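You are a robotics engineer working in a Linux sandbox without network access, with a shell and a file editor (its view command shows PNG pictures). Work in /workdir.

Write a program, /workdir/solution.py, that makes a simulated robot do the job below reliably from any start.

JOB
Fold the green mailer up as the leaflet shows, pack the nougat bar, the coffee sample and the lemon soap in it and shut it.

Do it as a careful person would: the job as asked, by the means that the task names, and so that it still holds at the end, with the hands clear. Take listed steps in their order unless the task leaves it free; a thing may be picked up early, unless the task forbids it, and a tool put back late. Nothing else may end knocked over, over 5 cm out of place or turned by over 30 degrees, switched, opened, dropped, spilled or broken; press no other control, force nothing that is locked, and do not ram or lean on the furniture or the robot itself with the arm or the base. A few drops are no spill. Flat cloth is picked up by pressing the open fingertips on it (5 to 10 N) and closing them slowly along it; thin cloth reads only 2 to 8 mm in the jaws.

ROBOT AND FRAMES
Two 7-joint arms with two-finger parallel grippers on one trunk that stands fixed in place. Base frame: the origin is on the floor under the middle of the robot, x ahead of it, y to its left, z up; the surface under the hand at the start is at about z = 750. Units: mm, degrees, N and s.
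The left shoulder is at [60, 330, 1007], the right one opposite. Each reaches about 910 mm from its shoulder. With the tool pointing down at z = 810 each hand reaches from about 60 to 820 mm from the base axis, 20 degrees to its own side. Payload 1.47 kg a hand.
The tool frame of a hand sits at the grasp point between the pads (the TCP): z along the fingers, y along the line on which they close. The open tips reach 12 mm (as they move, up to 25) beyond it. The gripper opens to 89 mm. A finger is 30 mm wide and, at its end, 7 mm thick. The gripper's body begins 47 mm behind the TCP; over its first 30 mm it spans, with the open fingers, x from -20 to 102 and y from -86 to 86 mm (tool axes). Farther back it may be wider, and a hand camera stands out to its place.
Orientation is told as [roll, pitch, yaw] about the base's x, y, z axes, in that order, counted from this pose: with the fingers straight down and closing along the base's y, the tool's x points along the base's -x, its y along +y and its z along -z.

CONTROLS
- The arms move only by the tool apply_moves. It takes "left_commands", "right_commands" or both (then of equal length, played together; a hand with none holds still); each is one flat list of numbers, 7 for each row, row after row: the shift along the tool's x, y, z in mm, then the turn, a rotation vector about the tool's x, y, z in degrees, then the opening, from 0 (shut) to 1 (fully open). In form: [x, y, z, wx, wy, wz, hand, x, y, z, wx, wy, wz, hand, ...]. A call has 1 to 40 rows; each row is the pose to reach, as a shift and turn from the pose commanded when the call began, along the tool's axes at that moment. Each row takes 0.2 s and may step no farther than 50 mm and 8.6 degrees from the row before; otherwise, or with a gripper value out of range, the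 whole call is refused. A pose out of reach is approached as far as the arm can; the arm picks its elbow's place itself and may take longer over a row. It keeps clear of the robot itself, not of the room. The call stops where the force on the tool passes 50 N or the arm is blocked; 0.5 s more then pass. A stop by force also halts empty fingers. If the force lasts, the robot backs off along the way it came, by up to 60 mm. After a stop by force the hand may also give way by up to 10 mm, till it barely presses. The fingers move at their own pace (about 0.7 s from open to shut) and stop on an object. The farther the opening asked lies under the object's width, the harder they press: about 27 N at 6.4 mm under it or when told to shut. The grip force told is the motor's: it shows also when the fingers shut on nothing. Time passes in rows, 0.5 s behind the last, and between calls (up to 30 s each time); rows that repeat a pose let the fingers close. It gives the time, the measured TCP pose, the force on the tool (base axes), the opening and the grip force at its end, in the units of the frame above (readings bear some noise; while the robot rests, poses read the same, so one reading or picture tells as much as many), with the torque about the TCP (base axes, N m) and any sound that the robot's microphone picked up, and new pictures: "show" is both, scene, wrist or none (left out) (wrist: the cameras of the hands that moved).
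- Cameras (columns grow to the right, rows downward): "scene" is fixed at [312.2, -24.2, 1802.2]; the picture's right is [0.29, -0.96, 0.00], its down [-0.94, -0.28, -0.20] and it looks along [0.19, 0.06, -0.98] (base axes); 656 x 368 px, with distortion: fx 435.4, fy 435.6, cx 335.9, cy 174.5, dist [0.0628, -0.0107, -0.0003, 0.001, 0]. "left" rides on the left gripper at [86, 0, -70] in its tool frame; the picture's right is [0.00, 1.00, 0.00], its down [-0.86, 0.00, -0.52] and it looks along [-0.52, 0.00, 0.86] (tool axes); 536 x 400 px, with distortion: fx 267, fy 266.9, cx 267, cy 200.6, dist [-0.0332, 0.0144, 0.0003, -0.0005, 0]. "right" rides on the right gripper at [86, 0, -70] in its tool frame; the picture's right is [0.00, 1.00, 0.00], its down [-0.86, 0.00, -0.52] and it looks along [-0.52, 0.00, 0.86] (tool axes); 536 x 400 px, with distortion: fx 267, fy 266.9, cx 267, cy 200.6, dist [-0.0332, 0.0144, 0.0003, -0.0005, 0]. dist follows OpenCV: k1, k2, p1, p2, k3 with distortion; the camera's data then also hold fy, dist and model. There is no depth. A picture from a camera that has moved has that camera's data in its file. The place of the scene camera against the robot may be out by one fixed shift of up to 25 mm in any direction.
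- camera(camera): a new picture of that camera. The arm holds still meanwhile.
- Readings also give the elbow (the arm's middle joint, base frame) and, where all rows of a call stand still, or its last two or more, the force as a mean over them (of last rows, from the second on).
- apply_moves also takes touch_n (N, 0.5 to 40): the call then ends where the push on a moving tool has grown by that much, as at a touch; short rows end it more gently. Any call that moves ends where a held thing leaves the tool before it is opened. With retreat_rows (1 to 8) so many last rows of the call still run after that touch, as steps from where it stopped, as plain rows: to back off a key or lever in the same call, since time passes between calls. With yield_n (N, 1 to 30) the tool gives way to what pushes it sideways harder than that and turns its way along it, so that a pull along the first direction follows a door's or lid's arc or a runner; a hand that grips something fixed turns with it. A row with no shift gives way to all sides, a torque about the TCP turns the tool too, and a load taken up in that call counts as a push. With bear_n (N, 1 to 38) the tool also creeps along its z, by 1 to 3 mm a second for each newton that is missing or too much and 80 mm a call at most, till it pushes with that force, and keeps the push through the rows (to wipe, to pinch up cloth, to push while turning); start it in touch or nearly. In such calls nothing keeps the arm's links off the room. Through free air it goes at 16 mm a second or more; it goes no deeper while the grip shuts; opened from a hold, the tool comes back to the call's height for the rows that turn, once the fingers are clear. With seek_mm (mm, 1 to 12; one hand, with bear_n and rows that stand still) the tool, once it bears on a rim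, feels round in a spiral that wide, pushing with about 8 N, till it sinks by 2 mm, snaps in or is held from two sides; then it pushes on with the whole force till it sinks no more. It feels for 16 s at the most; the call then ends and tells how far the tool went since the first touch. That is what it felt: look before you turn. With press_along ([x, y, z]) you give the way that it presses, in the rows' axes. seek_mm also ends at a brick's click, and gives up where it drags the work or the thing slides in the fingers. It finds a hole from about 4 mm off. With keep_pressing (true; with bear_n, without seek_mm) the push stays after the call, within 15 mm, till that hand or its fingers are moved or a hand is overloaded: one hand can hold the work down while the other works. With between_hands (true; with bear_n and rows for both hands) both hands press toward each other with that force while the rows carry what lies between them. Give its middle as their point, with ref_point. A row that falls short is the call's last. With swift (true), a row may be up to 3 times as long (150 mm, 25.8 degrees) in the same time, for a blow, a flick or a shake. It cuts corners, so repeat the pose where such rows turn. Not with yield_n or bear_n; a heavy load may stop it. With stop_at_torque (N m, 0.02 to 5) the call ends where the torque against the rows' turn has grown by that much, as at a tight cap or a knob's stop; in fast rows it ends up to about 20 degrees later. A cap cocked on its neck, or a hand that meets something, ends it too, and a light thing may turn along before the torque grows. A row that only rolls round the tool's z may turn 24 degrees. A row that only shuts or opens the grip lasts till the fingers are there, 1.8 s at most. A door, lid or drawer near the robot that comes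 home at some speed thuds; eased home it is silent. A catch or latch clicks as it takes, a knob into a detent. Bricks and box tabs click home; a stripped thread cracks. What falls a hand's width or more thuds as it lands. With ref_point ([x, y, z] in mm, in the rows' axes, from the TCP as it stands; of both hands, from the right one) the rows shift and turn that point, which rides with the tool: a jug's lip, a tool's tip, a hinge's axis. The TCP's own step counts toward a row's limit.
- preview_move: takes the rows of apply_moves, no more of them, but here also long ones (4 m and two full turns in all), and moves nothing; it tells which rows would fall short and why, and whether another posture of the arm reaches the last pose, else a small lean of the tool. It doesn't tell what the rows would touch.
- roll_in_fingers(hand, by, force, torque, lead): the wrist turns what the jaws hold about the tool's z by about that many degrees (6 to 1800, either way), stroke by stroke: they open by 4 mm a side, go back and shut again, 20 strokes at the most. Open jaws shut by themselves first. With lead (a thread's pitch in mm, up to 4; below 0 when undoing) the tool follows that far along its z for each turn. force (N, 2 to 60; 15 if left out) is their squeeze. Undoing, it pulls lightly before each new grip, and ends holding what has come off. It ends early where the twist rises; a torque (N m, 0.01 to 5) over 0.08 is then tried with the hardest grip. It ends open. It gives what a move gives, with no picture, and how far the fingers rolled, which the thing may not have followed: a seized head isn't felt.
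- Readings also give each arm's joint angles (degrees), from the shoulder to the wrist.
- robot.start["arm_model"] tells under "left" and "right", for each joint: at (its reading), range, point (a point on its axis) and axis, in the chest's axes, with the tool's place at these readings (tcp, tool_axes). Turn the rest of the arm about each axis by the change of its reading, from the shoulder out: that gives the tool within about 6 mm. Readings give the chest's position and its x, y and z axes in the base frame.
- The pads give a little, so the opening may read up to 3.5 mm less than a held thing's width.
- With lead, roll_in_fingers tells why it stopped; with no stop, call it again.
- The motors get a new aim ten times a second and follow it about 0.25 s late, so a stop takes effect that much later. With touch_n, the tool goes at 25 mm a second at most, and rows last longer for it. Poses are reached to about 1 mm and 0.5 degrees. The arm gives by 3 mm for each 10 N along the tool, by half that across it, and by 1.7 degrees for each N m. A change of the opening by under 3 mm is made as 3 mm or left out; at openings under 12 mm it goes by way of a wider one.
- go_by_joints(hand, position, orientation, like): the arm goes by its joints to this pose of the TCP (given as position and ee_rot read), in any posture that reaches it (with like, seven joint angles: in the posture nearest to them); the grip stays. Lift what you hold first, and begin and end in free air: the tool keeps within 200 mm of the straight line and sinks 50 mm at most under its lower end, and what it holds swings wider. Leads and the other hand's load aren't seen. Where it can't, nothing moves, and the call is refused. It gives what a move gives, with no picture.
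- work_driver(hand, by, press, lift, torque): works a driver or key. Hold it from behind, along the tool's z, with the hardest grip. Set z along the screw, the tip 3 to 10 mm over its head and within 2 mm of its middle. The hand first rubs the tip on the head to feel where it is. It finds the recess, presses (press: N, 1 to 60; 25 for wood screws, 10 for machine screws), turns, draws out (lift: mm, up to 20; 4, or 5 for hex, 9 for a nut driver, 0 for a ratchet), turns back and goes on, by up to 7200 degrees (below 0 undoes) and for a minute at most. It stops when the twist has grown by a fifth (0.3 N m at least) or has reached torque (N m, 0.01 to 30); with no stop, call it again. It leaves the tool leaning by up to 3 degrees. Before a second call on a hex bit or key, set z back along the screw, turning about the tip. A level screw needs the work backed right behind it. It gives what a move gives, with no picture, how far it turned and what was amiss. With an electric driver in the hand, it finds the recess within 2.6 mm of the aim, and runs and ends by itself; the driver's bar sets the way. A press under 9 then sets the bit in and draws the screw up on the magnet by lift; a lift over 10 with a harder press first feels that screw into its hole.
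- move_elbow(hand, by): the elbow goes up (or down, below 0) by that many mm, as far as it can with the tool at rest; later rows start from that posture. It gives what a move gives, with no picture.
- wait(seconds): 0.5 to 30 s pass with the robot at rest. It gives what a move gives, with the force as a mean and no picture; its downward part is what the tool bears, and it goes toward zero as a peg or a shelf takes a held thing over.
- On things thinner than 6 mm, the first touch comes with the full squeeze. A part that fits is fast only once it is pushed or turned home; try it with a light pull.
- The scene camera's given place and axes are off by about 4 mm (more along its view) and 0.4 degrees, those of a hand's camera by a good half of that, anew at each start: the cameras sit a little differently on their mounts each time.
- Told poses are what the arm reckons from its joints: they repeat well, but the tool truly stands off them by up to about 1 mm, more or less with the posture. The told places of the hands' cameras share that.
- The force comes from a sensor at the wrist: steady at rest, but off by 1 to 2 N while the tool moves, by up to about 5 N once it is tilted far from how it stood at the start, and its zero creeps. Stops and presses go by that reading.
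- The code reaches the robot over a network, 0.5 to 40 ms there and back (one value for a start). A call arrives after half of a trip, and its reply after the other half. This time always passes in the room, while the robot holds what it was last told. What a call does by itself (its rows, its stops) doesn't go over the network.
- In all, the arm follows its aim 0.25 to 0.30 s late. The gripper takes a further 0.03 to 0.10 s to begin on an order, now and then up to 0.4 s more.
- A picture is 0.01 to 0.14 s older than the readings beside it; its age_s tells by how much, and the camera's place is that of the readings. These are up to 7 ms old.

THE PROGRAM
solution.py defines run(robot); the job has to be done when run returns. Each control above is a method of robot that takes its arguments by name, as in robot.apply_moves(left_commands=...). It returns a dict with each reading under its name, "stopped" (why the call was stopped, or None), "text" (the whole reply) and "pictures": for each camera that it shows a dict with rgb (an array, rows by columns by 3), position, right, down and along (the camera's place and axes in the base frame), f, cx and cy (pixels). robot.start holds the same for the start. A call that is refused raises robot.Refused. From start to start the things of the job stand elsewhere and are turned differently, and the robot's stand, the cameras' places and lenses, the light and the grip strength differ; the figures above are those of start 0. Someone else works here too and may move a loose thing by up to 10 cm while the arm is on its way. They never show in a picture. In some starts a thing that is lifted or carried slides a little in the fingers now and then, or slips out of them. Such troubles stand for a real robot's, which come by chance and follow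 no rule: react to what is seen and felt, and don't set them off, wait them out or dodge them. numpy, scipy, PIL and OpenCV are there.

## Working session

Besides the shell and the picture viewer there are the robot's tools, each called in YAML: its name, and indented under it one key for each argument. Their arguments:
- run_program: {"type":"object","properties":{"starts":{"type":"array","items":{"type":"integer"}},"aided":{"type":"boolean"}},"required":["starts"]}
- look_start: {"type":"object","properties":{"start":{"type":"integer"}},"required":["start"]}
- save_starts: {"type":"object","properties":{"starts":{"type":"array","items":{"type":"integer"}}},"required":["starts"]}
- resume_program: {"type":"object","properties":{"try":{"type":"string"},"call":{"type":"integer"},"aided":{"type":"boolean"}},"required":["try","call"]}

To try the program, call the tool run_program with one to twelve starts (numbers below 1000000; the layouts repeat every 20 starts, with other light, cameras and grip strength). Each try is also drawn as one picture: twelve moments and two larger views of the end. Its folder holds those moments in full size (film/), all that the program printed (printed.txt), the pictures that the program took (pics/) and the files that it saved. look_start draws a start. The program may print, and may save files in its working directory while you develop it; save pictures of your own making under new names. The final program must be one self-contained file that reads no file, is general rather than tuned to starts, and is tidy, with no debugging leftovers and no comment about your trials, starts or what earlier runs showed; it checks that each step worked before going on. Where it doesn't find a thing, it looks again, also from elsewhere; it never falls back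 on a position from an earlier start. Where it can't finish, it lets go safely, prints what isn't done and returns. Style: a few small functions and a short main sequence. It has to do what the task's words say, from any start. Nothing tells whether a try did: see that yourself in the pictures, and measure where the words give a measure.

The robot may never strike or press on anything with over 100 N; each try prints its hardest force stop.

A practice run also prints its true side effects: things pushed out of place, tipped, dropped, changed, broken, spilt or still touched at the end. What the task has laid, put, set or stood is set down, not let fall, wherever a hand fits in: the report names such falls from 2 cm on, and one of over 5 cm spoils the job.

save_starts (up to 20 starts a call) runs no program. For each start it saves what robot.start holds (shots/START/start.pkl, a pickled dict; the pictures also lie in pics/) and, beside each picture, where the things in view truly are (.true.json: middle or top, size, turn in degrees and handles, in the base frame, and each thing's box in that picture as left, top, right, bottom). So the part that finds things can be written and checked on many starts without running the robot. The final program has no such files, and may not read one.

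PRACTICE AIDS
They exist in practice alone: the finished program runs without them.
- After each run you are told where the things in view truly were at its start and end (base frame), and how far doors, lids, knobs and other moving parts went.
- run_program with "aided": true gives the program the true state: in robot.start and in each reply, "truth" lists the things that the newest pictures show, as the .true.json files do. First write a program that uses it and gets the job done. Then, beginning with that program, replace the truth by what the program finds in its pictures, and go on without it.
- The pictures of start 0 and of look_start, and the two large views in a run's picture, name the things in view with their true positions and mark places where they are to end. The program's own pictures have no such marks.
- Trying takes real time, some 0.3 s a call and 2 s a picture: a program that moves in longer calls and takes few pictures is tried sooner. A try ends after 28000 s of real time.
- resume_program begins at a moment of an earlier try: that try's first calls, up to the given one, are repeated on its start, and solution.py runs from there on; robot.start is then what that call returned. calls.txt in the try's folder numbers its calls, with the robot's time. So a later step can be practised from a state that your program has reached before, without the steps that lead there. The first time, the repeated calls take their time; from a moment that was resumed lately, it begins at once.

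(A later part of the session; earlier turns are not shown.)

```bash
cd /workdir && cat dev/flow.py dev/prim.py
```

```text
MOUNT = np.array([2, 2, 2.5, .2, .2, .2, .3])


def locate(g, views, spreads):
    """Updates the mailer's shape from these views; tells whether the model then suits them."""
    for pose in (POSE, dict(x=40, y=40, heading=8)):
        loose = {**pose, **spreads}
        shape, doubt, count = fit(views, scan(views, g.shape, loose, g.mounts), loose, g.mounts, (8, 5, 4, 3))
        card, bare = overlap(views, shape, g.mounts)
        if count > 40 and bare < .04 * card:
            g.shape = {k: v for k, v in shape.items() if k not in g.mounts}; seen(g,'+'.join(v.name[0] for v in views),doubt,count,bare/card)
            return True
        print('poor',count,card,bare)
    return False


def observe(*hands, **expected):
    """Looks at the mailer from the sides. Creases named get an expected angle and spread and are measured."""
    g = hands[0].rig
    loose = {name: (g.shape.get(name, 0), spread) for name, spread in (('front', 3), ('back', 3), ('lid', 5))}
    expected = {**loose, **{name.replace('_', ' '): value for name, value in expected.items()}}
    g.shape.update({name: angle for name, (angle, _) in expected.items()})
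    for place in ((175, 10, 210), (215, -30, 290)):
        for h in hands:
            h.to((max(h.tip()[0], 110), None, 200)).to(place, cam=15, lean=(0, 0), grip=1)
        g.play()
        if locate(g, [g.view(h.name) for h in hands], {name: spread for name, (_, spread) in expected.items()}):
            return
    raise Failed('the mailer is not seen as expected')


STATIONS = (170, 30, 10), (225, 120, 90), (225, 30, 225)


def views_around(g, stations):
    views = []
    for u, v, cam in stations:
        for h in g.hands:
            h.to((u, v, 270), cam=cam, lean=(0, 0), grip=1)
        g.play()
        views += [g.view(h.name) for h in g.hands]
    return views


def survey(g, stations, **tuned):
    """Finds the flat blank, and tunes the named cameras on it."""
    for _ in range(3):
        g.shape['heading'] = 0
        g.views = views_around(g, stations)
        found, score = search_blank(g.views, g.mounts)
        shape, doubt, count = fit(g.views, found, {**POSE, **tuned}, g.mounts)
        if count > 200 and all(bare < .04 * card for card, bare in (overlap([v], shape, shape) for v in g.views)):
            g.mounts = {name: shape.pop(name) for name in g.mounts}
            g.shape = shape; seen(g,'survey',doubt,count,0)
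            return
        print('poor survey',count,[overlap([v], shape, shape) for v in g.views])
        g.shape.update(found if score > .3 else dict(x=450, y=0))
        stations = STATIONS
    raise Failed('the flat mailer is not found')


def crowding(g, pose, points, margin):
    """How badly points of the flat blank, at this x, y and heading, press on the boards or on what stands behind."""
    places = points @ turn(0, 0, pose[2] - 90)[:2, :2].T + pose[:2]
    room = sample(g.room, (places[None, :, ::-1] - GRID[0, 0, ::-1]) / CELL)[0]
    return (np.maximum(margin - np.minimum(room, g.edge + 460 + margin - places[:, 0]), 0) ** 2).sum()


OUTLINE = np.concatenate(RIMS)[::2, 0, 0, :2]
ELBOW_ROOM = np.array([(u, v) for u in (-255, -235, 235, 255) for v in range(-40, 41, 10)])


def choose_spot(g):
    """Near the table's edge, square to it, with room for the hands beside both side flaps."""
    spots = [np.array([x, g.shape['y'] + y, 0])
             for x in np.arange(np.clip(420, g.edge + 135, g.edge + 150), g.edge + 171, 5) for y in range(-130, 131, 4)]
    return min(spots, key=lambda s: crowding(g, s, np.vstack([OUTLINE, ELBOW_ROOM]), 50) + .05 * s[1] ** 2 + .1 * (s[0] - 420) ** 2)


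def next_pose(g, start, goal):
    """A pose on the blank's way to the goal, which bends round the boards; a long way goes in parts."""
    k = np.linspace(0, 1, 13)[1:, None]
    ways = [start + k * (goal - start) + np.sin(np.pi * k) * (x, y, t * start[2])
            for x in range(-45, 31, 15) for y in range(-45, 46, 15) for t in (-.3, 0, .3)]
    way = min(ways, key=lambda w: sum(crowding(g, p, OUTLINE, 20) for p in w) + np.square(np.diff(w, axis=0)).sum())
    return way[(abs(way - start) < (60, 60, 36)).all(1)][-1]


def drag(g, start, move):
    """Both hands press on the blank and stroke it by a shift and turn. They go farther than that, as they slip."""
    for k in np.linspace(-.35, 1.35, 11):
        g.shape.update(zip(POSE, start + k * move - (0, 0, start[2] + move[2] / 2)))
        for h in g.hands:
            h.to((100, 0, None), cam=0, lean=(0, 0), grip=0)
            if k < -.3:
                h.to((100, 0, 20)).to((100, 0, 5), step=8).to((100, 0, -.5), step=2)
        if k < -.3:
            g.play(); log(g,'hold')
            for h in g.hands:
                h.to(by=(0, 0, np.clip((h.force()[2] - 8) / 2.5, -3, 3)))
    _play(g, touch_n=25); log(g,'drag')
    for h in g.hands:
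        h.to((None, None, 12), step=6).to((150, 0, 200))
    g.play()
    g.shape.update(zip(POSE, start + move))


def place_blank(g):
    survey(g, STATIONS, left=MOUNT, right=MOUNT)
    g.overview = g.views
    g.edge, g.room = surroundings(g.views, g.mounts, g.shape['y'])
    goal = choose_spot(g); print('edge',g.edge,'goal',goal)
    rest(*g.hands)
    for _ in range(14):
        start = np.array([g.shape[k] for k in POSE])
        if (abs(start - goal) < (5, 8, 2.5)).all():
            return rest(*g.hands)
        drag(g, start, next_pose(g, start, goal) - start)
        survey(g, STATIONS[:1])
    raise Failed('the mailer does not slide into place')


def sided(h, **expected):
    return {f'{h.name}_{name}': value for name, value in expected.items()}


def by_nearness(g):
    return g.hands if g.shape['y'] > 0 else g.hands[::-1]


def raise_walls(g):
    near, far = by_nearness(g)
    far.to((150, -100, 150), cam=90)
    near.to((100, 60, 150), cam=90).go()
    crease_back(far, near)
    raise_front(far)
    raise_back(near)
    release_walls(far, near)
    rest(near, far)
    observe(near, far, front=(92, 8), back=(88, 8), lid=(-22, 12), **{f'{s}_{e}_ear': (-40, 15) for s in ('left', 'right') for e in ('front', 'back')})


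def hold_floor(h):
    hold(h, 54, -4, 0, lean=(10, 0), grip=.4, point=NOSE, high=130, force=30); log(h.rig,'hold')


def fold_ears(h):
    g = h.rig
    observe(h)
    fold_ear(h, -1)
    fold_ear(h, 1)
    observe(h, **sided(h, front_ear=(80, 12), back_ear=(80, 12)))


def fold_side(h):
    g = h.rig
    crease_side(h)
    observe(h, **sided(h, top=(10, 10), inner=(40, 12)))
    rest(h, like=ELBOW_IN)
    h.to((240, 16, 200)).to((240, 16, 120))
    close_side(h)
    lock_side(h)
    g.shape.update({f'{h.name} {name}': 90 for name in ('outer', 'top', 'inner', 'front ear', 'back ear')}, front=89, back=89)
    h.to(by=(0, 0, 10), grip=.35, step=4).to(by=(0, -10, 70)).to((170, -40, 160)).go()
    rest(h)


def ears(g):
    L, R = g.hands
    hold_floor(R)
    fold_ears(L)
    let_go(R, 130)
    rest(L, R)
    hold_floor(L)
    fold_ears(R)


def right_side(g):
    fold_side(g.right)
    let_go(g.left, 130)
    rest(g.left)
    observe(*g.hands)


def left_side(g):
    L, R = g.hands
    hold_floor(R)
    observe(L)
    fold_side(L)
    let_go(R, 130)
    rest(R)
    observe(L, R)


def fold_lid(g):
    L, R = g.hands
    x = max(400, g.edge + 70)
    y = min(np.arange(-200, 250, 5), key=lambda y: crowding(g, np.array([x, y, 0]), RIMS[0][:, 0, 0, :2], 30) + .05 * y ** 2)
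    rest(L, R)
    first, second = by_nearness(g)
    for h, other in ((first, second), (second, first)):
        hold_wall(other, x, y)
        bend_wing(h)
        squeeze_wing(h)
        g.shape[h.name + ' wing'] = 98
        if h is second:
            rest(h)
            bend_tuck(h)
        rest(h)
        leave_wall(other)
        rest(other)
    observe(L, R, lid=(-35, 10), tuck=(64, 10), left_wing=(98, 10), right_wing=(98, 10))

NOSE = (15, 0)      # the edge of the fingertips on the camera's side
HEEL = (-15, 0)
FIRST, SECOND = (15, 1), (15, -1)


def hold(h, u, v, cam, lean=(0, 0), grip=1., force=25, point=(0, 0), z=3, high=90):
    """Comes down from above and keeps the card pressed on the table."""
    h.to((u, v, high), cam=cam, lean=lean, grip=grip, point=point).to((u, v, z + 6), point=point).go()
    h.to(by=(0, 0, -12), step=2).go(touch_n=2)
    h.to(rows=6).go(press=-UP, bear_n=force, keep_pressing=True)


def let_go(h, z=90):
    h.to(by=(0, 0, 8), step=4).to((None, None, z)).go()


def lift_edge(h, edge, cam, grip=.5, push=4):
    """Raises a flat edge a little: one finger lifts it by friction, the other then takes it over lower down."""
    g = h.rig
    d = np.array([np.cos(np.radians(cam)), np.sin(np.radians(cam)), 0])
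    e = np.cross(d, UP)
    w = grip * FULL / 2 + 3.2
    start = np.r_[edge, 0] + w * e - 9 * d
    roll = np.degrees(np.arcsin(5.5 / w)) * -e[:2]
    h.to([*start[:2], 60], cam=cam + 7, lean=(0, 0), grip=grip, point=FIRST).to([*start[:2], 6], point=FIRST).go()
    h.to(by=(0, 0, -11), step=2).go(touch_n=2)
    while h.force() @ d > -2.5 and (h.tip(FIRST) - start) @ d < 20:
        h.to(rows=3).go(press=d, bear_n=push)
    log(g,'edge',h.name[0],FIRST)
    h.to(by=13 * UP, lean=list(roll), point=FIRST, step=2, swing=3).go(press=d, bear_n=push)
    h.to(cam=cam, point=FIRST, swing=3).to(cam=cam - 7, point=SECOND, swing=3).go(press=d, bear_n=push); log(g,'second',h.name[0],SECOND)
    return d, roll


def scoop(h, edge, cam):
    d, roll = lift_edge(h, edge, cam)
    h.to(by=15 * UP + 4 * d, lean=list(roll - 25 * d[:2]), point=SECOND, step=2, swing=3).go(press=d, bear_n=4)
    h.to(by=5 * UP + 2 * d, cam=cam, lean=list(-45 * d[:2]), point=SECOND, swing=3).go(); log(h.rig,'flat',h.name[0],NOSE)


def around(v0, sense, radius, angle, off=1.5):
    """(v, z) of a point on the outer face of a wall that rises from the crease at v0."""
    c, s = np.cos(np.radians(angle)), np.sin(np.radians(angle))
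    return v0 + sense * (radius * c + off * s), 1.5 + radius * s - off * c


def crease_back(a, b):
    """Lifts the base against the held back wall, then lays it down again onto the waiting fingers."""
    g = a.rig
    hold(b, 0, 106, 90, lean=(0, 12), force=20, point=NOSE); log(g,'hold')
    scoop(a, (0, -114), 90)
    a.to((0, -100, 26), point=NOSE, step=4)
    for t in (15, 30, 45, 60, 72, 85):
        a.to((t / 3, *around(59, -1, 150, t)), point=NOSE, step=10)
    a.go(); log(g,'tilt','lr',NOSE)
    for t in (70, 50, 30):
        a.to((30, *around(59, -1, 150, t)), point=NOSE, step=20)
    a.to((55, -100, 23), grip=.3, point=NOSE, step=20).go(); log(g,'down','lr',NOSE)
    let_go(b, 70); log(g,'free')
    b.to((40, *around(59, -1, 48, 60, -3)), lean=(0, 0), grip=.7, point=HEEL)
    for t in (45, 30, 15):
        b.to((40, *around(59, -1, 48, t, -2)), point=HEEL, step=6)
    b.go(); log(g,'rock')
    b.to((40, 12, 0), point=HEEL, step=3).go(touch_n=12); log(g,'rock')
    b.to(rows=6).go(press=-UP, bear_n=30, keep_pressing=True); log(g,'hold')


def flatten(h, sense, point):
    """Bears on a wall that leans inward until it lies nearly flat, and keeps it there."""
    g = h.rig
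    for force in (22, 26, 30, 33, 36, 36, 36, 36, 36, 36, 36, 36):
        h.to(rows=6).go(press=np.array([0, -.45 * sense, -1]), bear_n=force); log(g,'press',h.name[0],point)
        if h.tip(point)[2] < (18 if sense > 0 else 20):
            break
    h.to(rows=4).go(press=-UP, bear_n=16, keep_pressing=True); log(g,'keep',h.name[0],point)


def raise_front(a):
    g = a.rig
    a.to((56, -82, 25), point=NOSE, step=3)
    for t in (70, 90, 105):
        a.to((54, *around(-59, -1, 42, t)), lean=(4, -40), point=NOSE, step=5)
    a.to((52, *around(-59, -1, 38, 120, 5)), lean=(0, -45), grip=.4, point=HEEL, step=5)
    a.to((52, *around(-59, -1, 45, 133)), lean=(0, -50), point=HEEL, step=3).go(); log(g,'front','lr',HEEL)
    flatten(a, -1, HEEL)


def behind(u, radius, angle):
    """Where the middle of the shut fingertips is when they lie against the back wall or the lid from behind."""
    t = np.radians(angle)
    return u, *around(59, 1, radius, angle, 1.5 + 6.5 * np.sin(t) + 15 * abs(np.cos(t)))


def raise_back(b):
    g = b.rig
    b.to(by=(0, 0, 8), step=4).to((60, 40, 110))
    observe(b, front=(150, 12), back=(25, 12), lid=(0, 8))
    b.to((200, 100, 150), cam=180, lean=(30, 0), grip=0)
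    b.to((105, behind(0, 203, 26)[1], 140), lean=(75, 0)).to(behind(100, 203, 26)).to(behind(58, 203, 26), step=20).go(); log(g,'under','lr')
    for t in (40, 55, 70, 85, 100, 110):
        b.to(behind(58, 203, t), step=18)
    b.go(); log(g,'up','lr')
    b.to((45, *around(59, 1, 175, 110, 8)), lean=(30, 15)).to((10, *around(59, 1, 130, 110, 7)), lean=(10, 25))
    b.to((-45, *around(59, 1, 52, 110, 7)), lean=(6, 30), step=15).go(); log(g,'low','lr')
    for t in (122, 135):
        b.to((-45, *around(59, 1, 52, t, 4)), step=4)
    b.go(); log(g,'back','lr')
    flatten(b, 1, (0, 0))


def release_walls(a, b):
    g = a.rig
    for t in (150, 135, 120, 105, 90):
        a.to((52, *around(-59, -1, 45, t, 1.5 + max(0, 30 * np.sin(np.radians(130 - t))))), point=HEEL, rows=3)
        b.to((-45, *around(59, 1, 50, t, 7)), rows=3)
    a.to(by=(0, -25, 10)).to((140, -110, 130), lean=(10, -20))
    b.to((-30, 90, 44), lean=(15, 30)).to((40, 118, 40), lean=(22, 27)).to((200, 135, 50), lean=(30, 15)).to((210, 20, 150), cam=90, lean=(10, 0))
    g.play(); log(g,'off')


def fold_ear(h, sense):
    g = h.rig
    u, lean, end, back = (130, 30, 38, -22) if sense > 0 else (122, 20, 32, 8)
    way = [(u, 118, 14, lean, 0), (u, 104, 13, lean, 0), (141, 68, 13, 22, 0), (143, 54, 13, 20, 0), (138, 40, 13, 20, 0),
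           (126, 27, 13, 20, 0), (108, 18, 13, 20, 0), (80, 18, 17, 20, back / 2), (62, 27, 21, 18, back), (54, end, 21, 18, back)]
    h.to((190, sense * 115, 50), cam=0, lean=(lean, 0), grip=0)
    for u, v, z, *lean in way:
        h.to((u, sense * v, z), lean=lean, step=7)
    h.go(); log(g,'ear',h.name[0])
    for u, v, z, *lean in way[-2:5:-1]:
        h.to((u, sense * v, z), lean=lean, step=10)
    h.to((180, sense * 18, 35)).go(); log(g,'off',h.name[0])


def on_flap(outer, inner, radius):
    """(u, z) on the outer face of the inner wall, for the outer wall's angle and the bend of its top."""
    def along(t): return np.array([np.cos(np.radians(t)), np.sin(np.radians(t))])
    return (93.2, 1.5) + 58.2 * along(outer) + 6.6 * along(outer + inner / 2) + radius * along(outer + inner) + 1.5 * along(outer + inner - 90)


def crease_side(h):
    g = h.rig
    lift_edge(h, (213, 0), 180)
    h.to(by=(-4, 0, 8), lean=(0, 0), point=SECOND, step=2, swing=3).go(); log(g,'buckle',h.name[0],SECOND)
    for t in (30, 45, 60, 75, 88):
        u, z = on_flap(0, t, 56) - (0, 11)
        h.to((u, 0 if t > 30 else None, z), cam=180, point=NOSE if t > 30 else SECOND, step=4, swing=3)
    h.go(); log(g,f'fold{t}',h.name[0],NOSE)
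    h.to((185, 0, 36), point=NOSE, step=10).to((215, 0, 25), point=NOSE, step=10).to((230, 0, 70), point=NOSE).go(); log(g,'off',h.name[0],NOSE)


def close_side(h):
    g = h.rig
    def pose(lean, back=38): return tilted(90, (back, 0, 0), (0, lean, 0))
    h.to((240, 16, 50), grip=0, **pose(36, 20)).to((222, 16, 16)).to((190, 16, 17), step=8, **pose(42, 22))
    for i, (outer, inner, lean, width) in enumerate(((0, 62, 45, 0), (8, 78, 45, 0), (25, 80, 50, 30), (45, 80, 54, 58), (62, 82, 54, 62), (78, 85, 45, 59), (86, 95, 33, 57),
                                      (88, 112, 18, 50), (90, 135, 5, 38), (90, 158, 0, 24))):
        u, z = on_flap(outer, inner, 40 if inner < 130 else 35)
        h.to((u - 3.2 * np.cos(np.radians(lean)), 16, z + 3.2 * np.sin(np.radians(lean))), grip=width / FULL, point=(0, INNER), step=6, **pose(lean, 38 if i else 30))
        if i in (0,3,6,9): h.go(); log(g,f'{outer},{inner}',h.name[0],(0,INNER))
    h.to((91, 16, 26), grip=24 / FULL, rows=5).go(); log(g,'near',h.name[0])


def lock_side(h):
    """The fingers pinch the tabs over their slots, then let them drop while the palm bears on the doubled wall."""
    g = h.rig
    clicks = g.clicks
    for force in (22, 22, 28, 28, 34, 34):
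        h.to(grip=26 / FULL, rows=2).to(rows=7).go(press=-UP, bear_n=18); tabs(g,h,'palm')
        h.to(rows=4).to(grip=0, rows=3).to(rows=4).go(press=-UP, bear_n=7); tabs(g,h,'pinch')
        h.to(by=(np.clip((h.force()[0] + 4) / 3.2, -3, 3), 0, 0), rows=4).go(press=-UP, bear_n=7); tabs(g,h,'pull')
        if h.read('opening') < 11:
            h.to(rows=4).to(grip=13 / FULL).to(rows=4).to(grip=20 / FULL, rows=3).go(press=-UP, bear_n=force); tabs(g,h,'open')
            h.to(rows=6).go(press=-UP, bear_n=max(32, force + 4)); tabs(g,h,'home')
        if g.clicks >= clicks + 2:
            break


INNER = -1
```

```bash
cd /workdir && cat dev/lid.py dev/shut.py dev/pack.py dev/e14.py dev/dbg.py dev/geo.py dev/B dev/C dev/R dev/L dev/V
```

```text
def on_lid(u, along, off=0, back=30):
    """A place along the lid from its hinge and off its inner face, while the lid leans so far behind upright."""
    c, s = np.cos(np.radians(back)), np.sin(np.radians(back))
    return u, 59 + along * s - off * c, 59.5 + along * c + off * s


ELBOW_UP = [12, -32, 0, 126, 0, 85, 12]
ELBOW_IN = [-23, -36, 24, 130, 14, 84, -4]


def home(h):
    return 370, -h.side * max(270, 230 - h.side * h.rig.shape['y']), TABLE + 300


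def ease(h, like=ELBOW_UP):
    """Goes home by the joints, into a posture that leaves each of them room."""
    h.rig.last = h.rig.robot.go_by_joints(hand=h.name, position=list(home(h)), orientation=[0, 0, 180], like=like)
    h.find_aim()


def rest(*hands, like=ELBOW_UP):
    """Takes the hands up and aside, so that their next job starts from a known posture."""
    for h in hands:
        h.to(list(h.own(*home(h))))
    h.go()
    for h in hands:
        ease(h, like)


def hold_wall(h, x, y):
    """Takes the tray by a side wall, which squares it to the hand, and slides it to a new place."""
    g = h.rig
    grasp = dict(at=(90, -5, 36), **tilted(90, (42, 0, 0)))
    h.to(grip=.45, **{**grasp, 'at': (90, -5, 110)}).to(**grasp, step=15).to(grip=0, rows=5).to(rows=2).go(); log(g,'holdwall')
    g.shape.update(x=x, y=y, heading=0)
    h.to(**grasp, step=8, swing=3).go(); log(g,'moved')


def leave_wall(h):
    h.to(grip=.4, rows=3).to(by=(0, 0, 45), step=15).to((150, -10, 130), lean=(0, -20)).go()


def bend_wing(h):
    """Pinches the wing and turns it about its crease, leaning the lid back meanwhile to keep the wrist in reach."""
    g = h.rig
    def pose(bend, back, out=0):
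        t, r = np.radians(bend), 24 + .82 * out
        return dict(at=on_lid(81 + r * np.cos(t), 76 + .57 * out, r * np.sin(t), back), point=NOSE,
                    **tilted(180, (0, 55, 0), (0, 0, -bend), (-back, 0, 0)))
    h.to(grip=.7, **pose(0, 27, 80)).to(**pose(0, 27), step=15).to(grip=0, rows=5).to(rows=2).go(); look(g,'pinch',h,NOSE)
    for bend in range(10, 141, 10):
        h.to(**pose(bend, np.interp(bend, (0, 80, 140), (27, 45, 38))), swing=5.5)
        if bend in (40,90,120,140): h.go(); look(g,f'bend{bend}',h,NOSE)
    for bend in range(125, 79, -15):
        h.to(**pose(bend, np.interp(bend, (80, 110, 140), (35, 41, 38))))
    h.to(grip=.25, rows=3).to(**pose(80, 35, 70), step=15).go(); look(g,'off',h,NOSE)


def bend_tuck(h):
    g = h.rig
    def pose(bend, back, radius=14):
        t = np.radians(bend)
        return dict(at=on_lid(35, 115.6 + radius * np.cos(t), radius * np.sin(t), back), **tilted(180, (bend - back, 0, 0)))
    h.to(by=(0, 0, 70), grip=1).to(**pose(0, 22, 75)).to(**pose(0, 22), step=20)
    h.to(grip=0, rows=6).to(rows=2).go(); look(g,'pinch',h)
    for bend in range(16, 129, 16):
        h.to(**pose(bend, 22 + .42 * bend), swing=5)
        if bend % 32 == 0: h.go(); look(g,f'bend{bend}',h)
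    for bend in (112, 96, 80, 64):
        h.to(**pose(bend, 4 + .56 * bend))
    h.to(grip=.4, rows=3).to(**pose(64, 40, 90), step=20).go(); look(g,'off',h)


def squeeze_wing(h):
    """Forks the lid's edge from behind and squeezes the wing nearly flat on the lid, so that it keeps a right angle."""
    g = h.rig
    def pose(u, off, swing, width):
        return dict(at=on_lid(u, 64, off, 27), point=(15, 1), grip=width / FULL, **tilted(180, (0, 55, 0), (0, 0, swing), (-27, 0, 0)))
    h.to(**pose(170, -30, 15, 46)).to(**pose(110, -45, 32, 46)).to(**pose(72, -36, 32, 46), step=15).to(**pose(72, -5, 32, 46), step=6)
    h.to(**pose(60, -5, 14, 36), swing=3)
    h.to(**pose(47, -5, 0, 30), swing=3, step=6)
    h.to(**pose(47, -5, 0, 11), rows=4).to(rows=3).go(); wait(g,12); look(g,'squeeze',h,(15,1))
    h.to(**pose(50, -5, 0, 34), rows=4).to(**pose(100, -8, 10, 40), step=8).to(**pose(160, -10, 10, 40)).go(); look(g,'off',h,(15,1))


def press_wall(h):
    """Holds the tray down by the top of a side wall, leaning out of the lid's way."""
    hold(h, 90.5, -24, 0, lean=(24, 0), grip=.48, force=25, point=HEEL, z=65, high=130); log(h.rig,'presswall',h.name[0],HEEL)


def shut_lid(h):
    """The rear finger brings the lid down; the front finger bends the tuck flap in behind the front wall."""
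    g = h.rig
    rear = (0, -1)
    def ride(slope, along, width, **options):
        return h.to(on_lid(10, along, -1.5 - 3.2 * np.sin(np.radians(slope)), slope - 90), grip=width / FULL, point=rear, **options)
    h.to((10, 153, 250), cam=0, lean=(0, 0), grip=.9, point=rear).to((10, 153, 150), point=rear, step=20).go(); look(g,'astride',h,rear)
    h.to((10, 100, 150), point=rear, step=10).go(); look(g,'fwd',h,rear)
    for slope in (100, 90, 80, 70, 62, 55, 48, 40, 30):
        ride(slope, 95, 76, step=6)
        if slope in (55, 30): h.go(); look(g,f'psi{slope}',h,rear)
    ride(30, 82, 61, rows=4).go(); look(g,'over',h,rear)
    ride(30, 50, 55, step=5).go(); look(g,'tuck',h,rear)
    ride(24, 50, 55, rows=3).go(); look(g,'24',h,rear)
    ride(17, 50, 57, rows=3).go(); look(g,'17',h,rear)
    ride(10, 65, 72, rows=5).go(); look(g,'10',h,rear)
    ride(3, 95, 60, rows=6).go(); look(g,'3',h,rear)
    ride(-1, 95, 60, step=1.5).to(rows=3).go(); look(g,'home',h,rear)
    h.to(by=(0, 0, 30), step=5).go(); look(g,'up',h,rear)
    h.to(by=(0, 0, 100)).go(); look(g,'up',h,rear)


PLACES = {'nougat bar': (0, 0, 3, 180), 'coffee sample': (31, 0, 21, 270), 'lemon soap': (-33, 0, 21, 270)}


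def sight(g, name):
    """Brings the nearer hand over an item, lined up with it. Looks round anew where it isn't found."""
    views, zone = g.overview, abs(GRID[..., 0] - g.edge - 260) < 260
    for _ in range(9):
        score, x, y, heading = max(search_item(v, g.mounts[v.name], name, zone) for v in views)
        t=_T.get(name); print('sight',name,len(views),f3([score*100,x,y,heading]),t and f3([*t['centre'],t['yaw'],t['tilt']]))
        if score < .42:
            rest(*g.hands)
            views = views_around(g, STATIONS)
            continue
        h = g.right if y < g.shape['y'] else g.left
        u, v, _ = h.own(x, y)
        cam = (h.side * (heading - g.shape['heading']) + 25) % 180 + 65
        settled = len(views) == 1 and np.hypot(*(h.tip() - (u, v, 0))[:2]) < 25
        h.to((None, None, max(h.tip()[2], 140))).to((u, v, 140), cam=cam, lean=(0, 0), grip=(SIZES[name][1] + 18) / FULL).go()
        if settled:
            return h
        views = [g.view(h.name)]
    raise Failed(f'the {name} is not found')


def pick(h, width):
    """Feels for what the item lies on and grips just above that; tells whether it is held."""
    h.to((None, None, 34), step=25).go()
    h.to((None, None, -3), step=4).go(touch_n=4); log(h.rig,'felt',h.name[0])
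    if h.tip()[2] < 17:
        h.to(by=(0, 0, 3)).to(grip=(width - 4) / FULL, rows=3).to(rows=3).go()
    print('grip',h.read('opening'),h.read('finger_force'))
    return h.read('finger_force') > 8


def carry(h, u, v, z, cam):
    """Takes the held item low to the tray, over its side wall in front of the wing, and down till it rests."""
    h.holding = True
    h.to((None, None, 40), step=12).to((215, -25, 40), cam=cam).to((175, -25, 82)).to((u, -25, 82)).to((u, v, 78))
    if not _play(h.rig) and not _play(h.to((u, v, z + 22), step=12).rig):
        h.to((u, v, z), step=2).go(touch_n=2.5)
    h.holding = False; log(h.rig,'put',h.name[0]); print(h.read('opening'),h.read('finger_force'))


def packed(h, name, z):
    """Looks into the tray from above."""
    g = h.rig
    h.to((None, -25, 150)).to((0, -20, 150), cam=270, grip=1).go()
    inside = (abs((GRID - g.origin[:2]) @ g.axes[:2, :2]) < (62, 38)).all(2)
    f = search_item(g.view(h.name), g.mounts[h.name], name, inside, z + 9); t=_T.get(name); print('packed',name,f3([f[0]*100,*f[1:]]),t and f3([*g.axes.T@(t['centre']-g.origin),t['yaw'],t['tilt']]))
    return f[0] > .3


def pack(g, name):
    (u, v, z, cam), width = PLACES[name], SIZES[name][1]
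    for _ in range(5):
        h = sight(g, name)
        if pick(h, width):
            carry(h, h.side * u, v, z, cam)
        h.to(grip=max(h.grip, (width + 6) / FULL), rows=3).to((None, None, 90), step=15).to((None, None, 150)).go()
        done = packed(h, name, z)
        rest(h)
        if done:
            return
    raise Failed(f'the {name} is not packed')


def shut(g):
    L, R = g.hands
    observe(L, R, lid=(g.shape['lid'], 6))
    rest(L, R)
    L.to((170, -20, 130), cam=0).go()
    press_wall(L)
    shut_lid(R)
    let_go(L, 120)
    rest(L, R)
    observe(L, R, lid=(88, 6), tuck=(90, 1), left_wing=(90, 1), right_wing=(90, 1))

def begin(g):
    g.shape=search_blank([View(*p) for p in g.robot.start['pictures'].items()],g.mounts)[0]; ease(g.left); ease(g.right); place_blank(g)
def end(g): snap(g); look(g,'end',g.right)
STAGES=[begin,raise_walls,ears,right_side,left_side,fold_lid,*[lambda g,n=n:pack(g,n) for n in PLACES],shut,end]
def main(robot):
    import pickle,glob
    g=Rig(robot); truth(g); first=0
    def key(): return '%.1f_%.0f'%(g.last['clock'],sum(g.last['right_joint angles']))
    if g.last['clock']>1:
        F=min(sorted(glob.glob(f'/workdir/runs/{FROM}*/st_*.pkl'))[::-1],key=lambda f:abs(float(f.split('_')[-2])-g.last['clock'])); print(F)
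        first,d,hs,T=pickle.load(open(F,'rb')); _T.update(T); truth(g)
        d['overview']=[View(*p) for p in d['overview']]; g.__dict__.update(d)
        for h,x in zip(g.hands,hs):
            if np.linalg.norm(x[1][0]-h.pose()[0])<15 and np.linalg.norm(h.force())>5: h.grip,h.aim,h.unsure=x
    try:
        for i,f in list(enumerate(STAGES))[first:]:
            print('==',i,f.__name__,g.last['clock'])
            if i and hasattr(g,'overview') and hasattr(g.overview[0],'camera'):
                pickle.dump((i,dict(shape=g.shape,mounts=g.mounts,edge=g.edge,room=g.room,clicks=g.clicks,overview=[(v.name,v.camera) for v in g.overview]),[(h.grip,h.aim,h.unsure) for h in g.hands],_T),open(f'st_{key()}.pkl','wb'))
            f(g)
    except Failed as e: print('FAILED',e)

# ---- dev only
import builtins
np.set_printoptions(suppress=True,linewidth=200)
_L=open('log.txt','w')
def print(*a): builtins.print(*a,file=_L,flush=True)
_T={}
def truth(g):
    for t in g.last.get('truth',[]): _T[t['name']]=t
    return {t['name'] for t in g.last.get('truth',[])}
def true_frame(g):
    truth(g); m=_T['green mailer']; g.shape.update(x=m['centre'][0],y=m['centre'][1],heading=(m['yaw']+270)%360-180)
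def ang(n): return _T['green mailer '+n]['now']
def f3(a,d=0): return ' '.join(f'{x:.{d}f}' for x in a)
def log(g,tag='',hands='lr',point=(0,0)):
    r=g.last; o=f'{tag:8s}{r["clock"]:.0f}s'; seen=truth(g)
    for h in g.hands:
        if h.name[0] in hands: o+=f' |{h.name[0]} {f3(h.tip(point),1)} F {f3(h.force(),1)}'
    d=gap(*[(*h.pose(),h.read('opening')/FULL) for h in g.hands])
    if d<25: o+=f' GAP{d:.0f}'
    o+=' | '+' '.join(''.join(w[0] for w in k[13:].split())+f'={t["now"]:.0f}'+('' if k in seen else '?') for k,t in sorted(_T.items()) if 'now' in t and abs(t['now'])>1.5)
    m=_T.get('green mailer')
    if m:
        c=g.axes.T@(np.array(m['centre'])-g.origin); y=(m['yaw']+90-g.shape['heading']+180)%360-180
        if np.hypot(*c[:2])>1.5 or abs(y)>.9 or m['tilt']>.9 or c[2]>2.5: o+=f' BOX {f3(c)} y{y:.0f} t{m["tilt"]:.0f}'
    if r.get('stopped'): o+=' STOP:'+r['stopped'][11:60].replace('the force on the tool changed by as much as was asked','touch')
    print(o,' '.join(l for l in r['text'].split('\n') if 'reach' in l or 'sound' in l or 'clear' in l or 'heard' in l)[:200])
def snap(g,c='scene'):
    r=g.robot.camera(camera=c)
    if 'truth' in r: g.last['truth']=r['truth']; truth(g)
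    return r
def wait(g,s): g.last=g.robot.wait(seconds=s)
class Abort(Exception): pass
def run(robot):
    try: main(robot)
    except Abort: pass
_play=Rig.play
def _play2(g,**k):
    w=_play(g,**k); truth(g)
    if w and 'changed by as much' not in w:
        import sys; f=sys._getframe(1)
        while f.f_code.co_name in('go',): f=f.f_back
        if w=='out of reach': print('!!',f.f_code.co_name,f.f_lineno,[l[60:] for l in g.last['text'].split('\n') if 'reach' in l]); return
        print('!!',f.f_code.co_name,f.f_lineno,g.last['clock'],w[:90],[l for l in g.last['text'].split('\n') if 'reach' in l or 'joint angles' in l]); log(g,'abort'); snap(g,'left'); snap(g,'right'); raise Abort
    return w
Rig.play=_play2
def tabs(g,h,t):
    s=h.name
    a=[_T.get('green mailer '+n,{}).get('now',0) for n in(s+' outer wall',s+' wall top',s+' inner wall','front wall','back wall',s+' front ear',s+' back ear')]
    c=np.radians(np.cumsum(a[:3])); L=np.array([58.2,6.6,58.4])
    print(t,f3(h.tip(),1),'F',f3(h.force(),1),'op',h.read('opening'),h.read('finger_force'),a,'tab %.2f %.2f'%(93.2+L@np.cos(c),1.5+L@np.sin(c)),'CLICK'*g.last['text'].count('click'))
def look(g,tag,h,point=(0,0)):
    s=truth(g); w='green mailer '+h.name+' lid wing'
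    if not _T: return
    m=_T['green mailer']; c=g.axes.T@(np.array(m['centre'])-g.origin); y=(m['yaw']+90-g.shape['heading']+180)%360-180
    o=' '.join(''.join(w[0] for w in k[13:].split())+f'={t["now"]:.0f}'+('' if k in s else '?') for k,t in sorted(_T.items()) if 'now' in t and ('lid' in k or 'tuck' in k or 'front wall' in k or 'back wall' in k))
    print(tag,f'{g.last["clock"]:.0f}s',f3(h.tip(point)),'F',f3(h.force(),1),'op',h.read('opening'),o,'BOX',f3(c),f'y{y:.0f} t{m["tilt"]}',' '.join(l for l in g.last['text'].split('\n') if 'heard' in l))

def _view(g,c): return View(c,snap(g,c)['pictures'][c])
Rig.view=_view
def short(k): return ''.join(w[0] for w in k.split())
TN={'front':'front wall','back':'back wall','tuck':'tuck flap'}
for _s in('left','right'): TN.update({_s+' outer':_s+' outer wall',_s+' inner':_s+' inner wall',_s+' top':_s+' wall top',_s+' wing':_s+' lid wing'})
def seen(g,tag,doubt,count,ratio):
    m=_T.get('green mailer'); s=g.shape; o=f'SEE {tag} {g.last["clock"]:.0f}s n{count} r{ratio:.3f} at {s["x"]:.0f} {s["y"]:.0f} {s["heading"]:.1f}'
    if m: o+=f' err {s["x"]-m["centre"][0]:.1f} {s["y"]-m["centre"][1]:.1f} {(s["heading"]-m["yaw"]+90)%360-180:.1f}'
    o+=f' sd {doubt["x"]:.1f} {doubt["y"]:.1f} |'
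    for k in doubt:
        if k in PANELS:
            t=_T.get('green mailer '+TN.get(k,k)); o+=f' {short(k)}={s[k]:.0f}~{doubt[k]:.0f}'+(f'({t["now"]:.0f})' if t else '')
    print(o); _SH.append((g.last['clock'],dict(s),dict(g.mounts))); import pickle; pickle.dump(_SH,open('shapes.pkl','wb'))
_SH=[]
from scipy.spatial import cKDTree
def tipz(op): return float(np.interp(op,[0,8,18,31,44,58,71.3,80,89],[24.5,25,25.2,24.8,23.8,21.6,18.4,15.7,12]))
def _box(x,y,z,s=7):
    g=[np.linspace(a,c,max(2,int(abs(c-a)/s)+1)) for a,c in(x,y,z)]
    G=np.stack(np.meshgrid(*g,indexing='ij'),-1); m=np.ones(G.shape[:3],bool); m[1:-1,1:-1,1:-1]=False
    return G[m]
_GC={}
def gripper_points(op):
    op=round(op/4)*4
    if op in _GC: return _GC[op]
    t=tipz(op); h=op/2; P=[]
    ey,ez=np.interp(op,[0,44,89],[52,72,86]),np.interp(op,[0,44,89],[-38,-50,-68])
    for s in(1,-1):
        P+=[_box((-15,15),(s*h,s*(h+6.5)),(t-12,t),4),_box((-15,15),(s*h,s*(h+12.5)),(t-38,t-12),5),_box((-15,15),(s*h,s*(h+16)),(t-52,t-38))]
        for k in np.linspace(0,1,8): P.append(np.array([[x,s*((h+16)*(1-k)+ey*k),(t-44)*(1-k)+ez*k] for x in(-7,7)]))
        for k in np.linspace(0,1,6): P.append(np.array([[x,s*(50*(1-k)+ey*k),-85*(1-k)+ez*k] for x in(-7,7)]))
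    for z in np.arange(-44,-151,-9):
        k=(-z-44)/106; P.append(_box((-22-16*k,30+8*k),(-54+8*k*k,54-8*k*k),(z,z)) if z==-44 else _box((-22-16*k,30+8*k),(-54+8*k*k,54-8*k*k),(z,z-1),9))
    a=np.linspace(0,2*np.pi,28)
    for z in np.arange(-150,-290,-12): r=39 if z>-190 else 48; P.append(np.c_[r*np.cos(a),r*np.sin(a),z+0*a])
    P+=[_box((72,108),(-16,16),(-100,-62)),_box((-55,-25),(-28,28),(-120,-84)),np.linspace([38,0,-122],[80,0,-92],8)]
    _GC[op]=np.vstack(P); return _GC[op]
def cloud(p,R,g): return p+gripper_points(g*88.8)@R.T
def gap(a,c):
    return cKDTree(cloud(*a)).query(cloud(*c),distance_upper_bound=80)[0].min()
#!/bin/bash
cd /workdir; cat dev/core.py dev/geo.py dev/dbg.py $(for f in "$@"; do echo dev/$f.py; done) > solution.py; python3 -m py_compile solution.py
#!/usr/bin/env python3
"resume points of a run: stage -> call"
import sys,glob,re
r=sorted(glob.glob('/workdir/runs/'+(sys.argv[1] if sys.argv[1:] else '')+'*'))[-1]
C=[l.split() for l in open(r+'/calls.txt') if l[0].isdigit()]
print(r.split('/')[-1],*[f'{l.split()[2]}:{max([c[0] for c in C if abs(float(c[1])-float(l.split()[3]))<.06 and c[3]!="camera"],key=int,default=0)}' for l in open(r+'/log.txt') if l[:2]=='=='])
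#!/bin/bash
# brief of the runs with this prefix
for d in /workdir/runs/$1*; do echo "## $(basename $d) $(grep '^==' $d/log.txt | tail -1) $(grep '^edge [0-9.]* goal' $d/log.txt)"; grep "^poor\|^!!\|FAIL\|^abort\|^end\|STOP:.*left the" $d/log.txt | cut -c1-${2:-220}; tail -3 $d/printed.txt; done
#!/bin/bash
d=$(ls -d /workdir/runs/*|tail -1); date; echo $d; cut -c1-${1:-250} $d/log.txt | grep -v "^\(chest\|left_\|right_\)"
#!/usr/bin/env python3
import cv2,glob,sys,numpy as np
r=sorted(glob.glob('/workdir/runs/*'))[-1]; f=sorted(glob.glob(r+'/pics/*.png'))
a=sys.argv[1:] or ['-3','-2','-1']; f=[f[int(i)] for i in a]; print([x.split('/')[-1] for x in f])
im=[cv2.imread(x) for x in f]; im=[cv2.resize(i,(int(i.shape[1]*400/i.shape[0]),400)) for i in im]
cv2.imwrite('/workdir/v/a.png',np.hstack(im))
```

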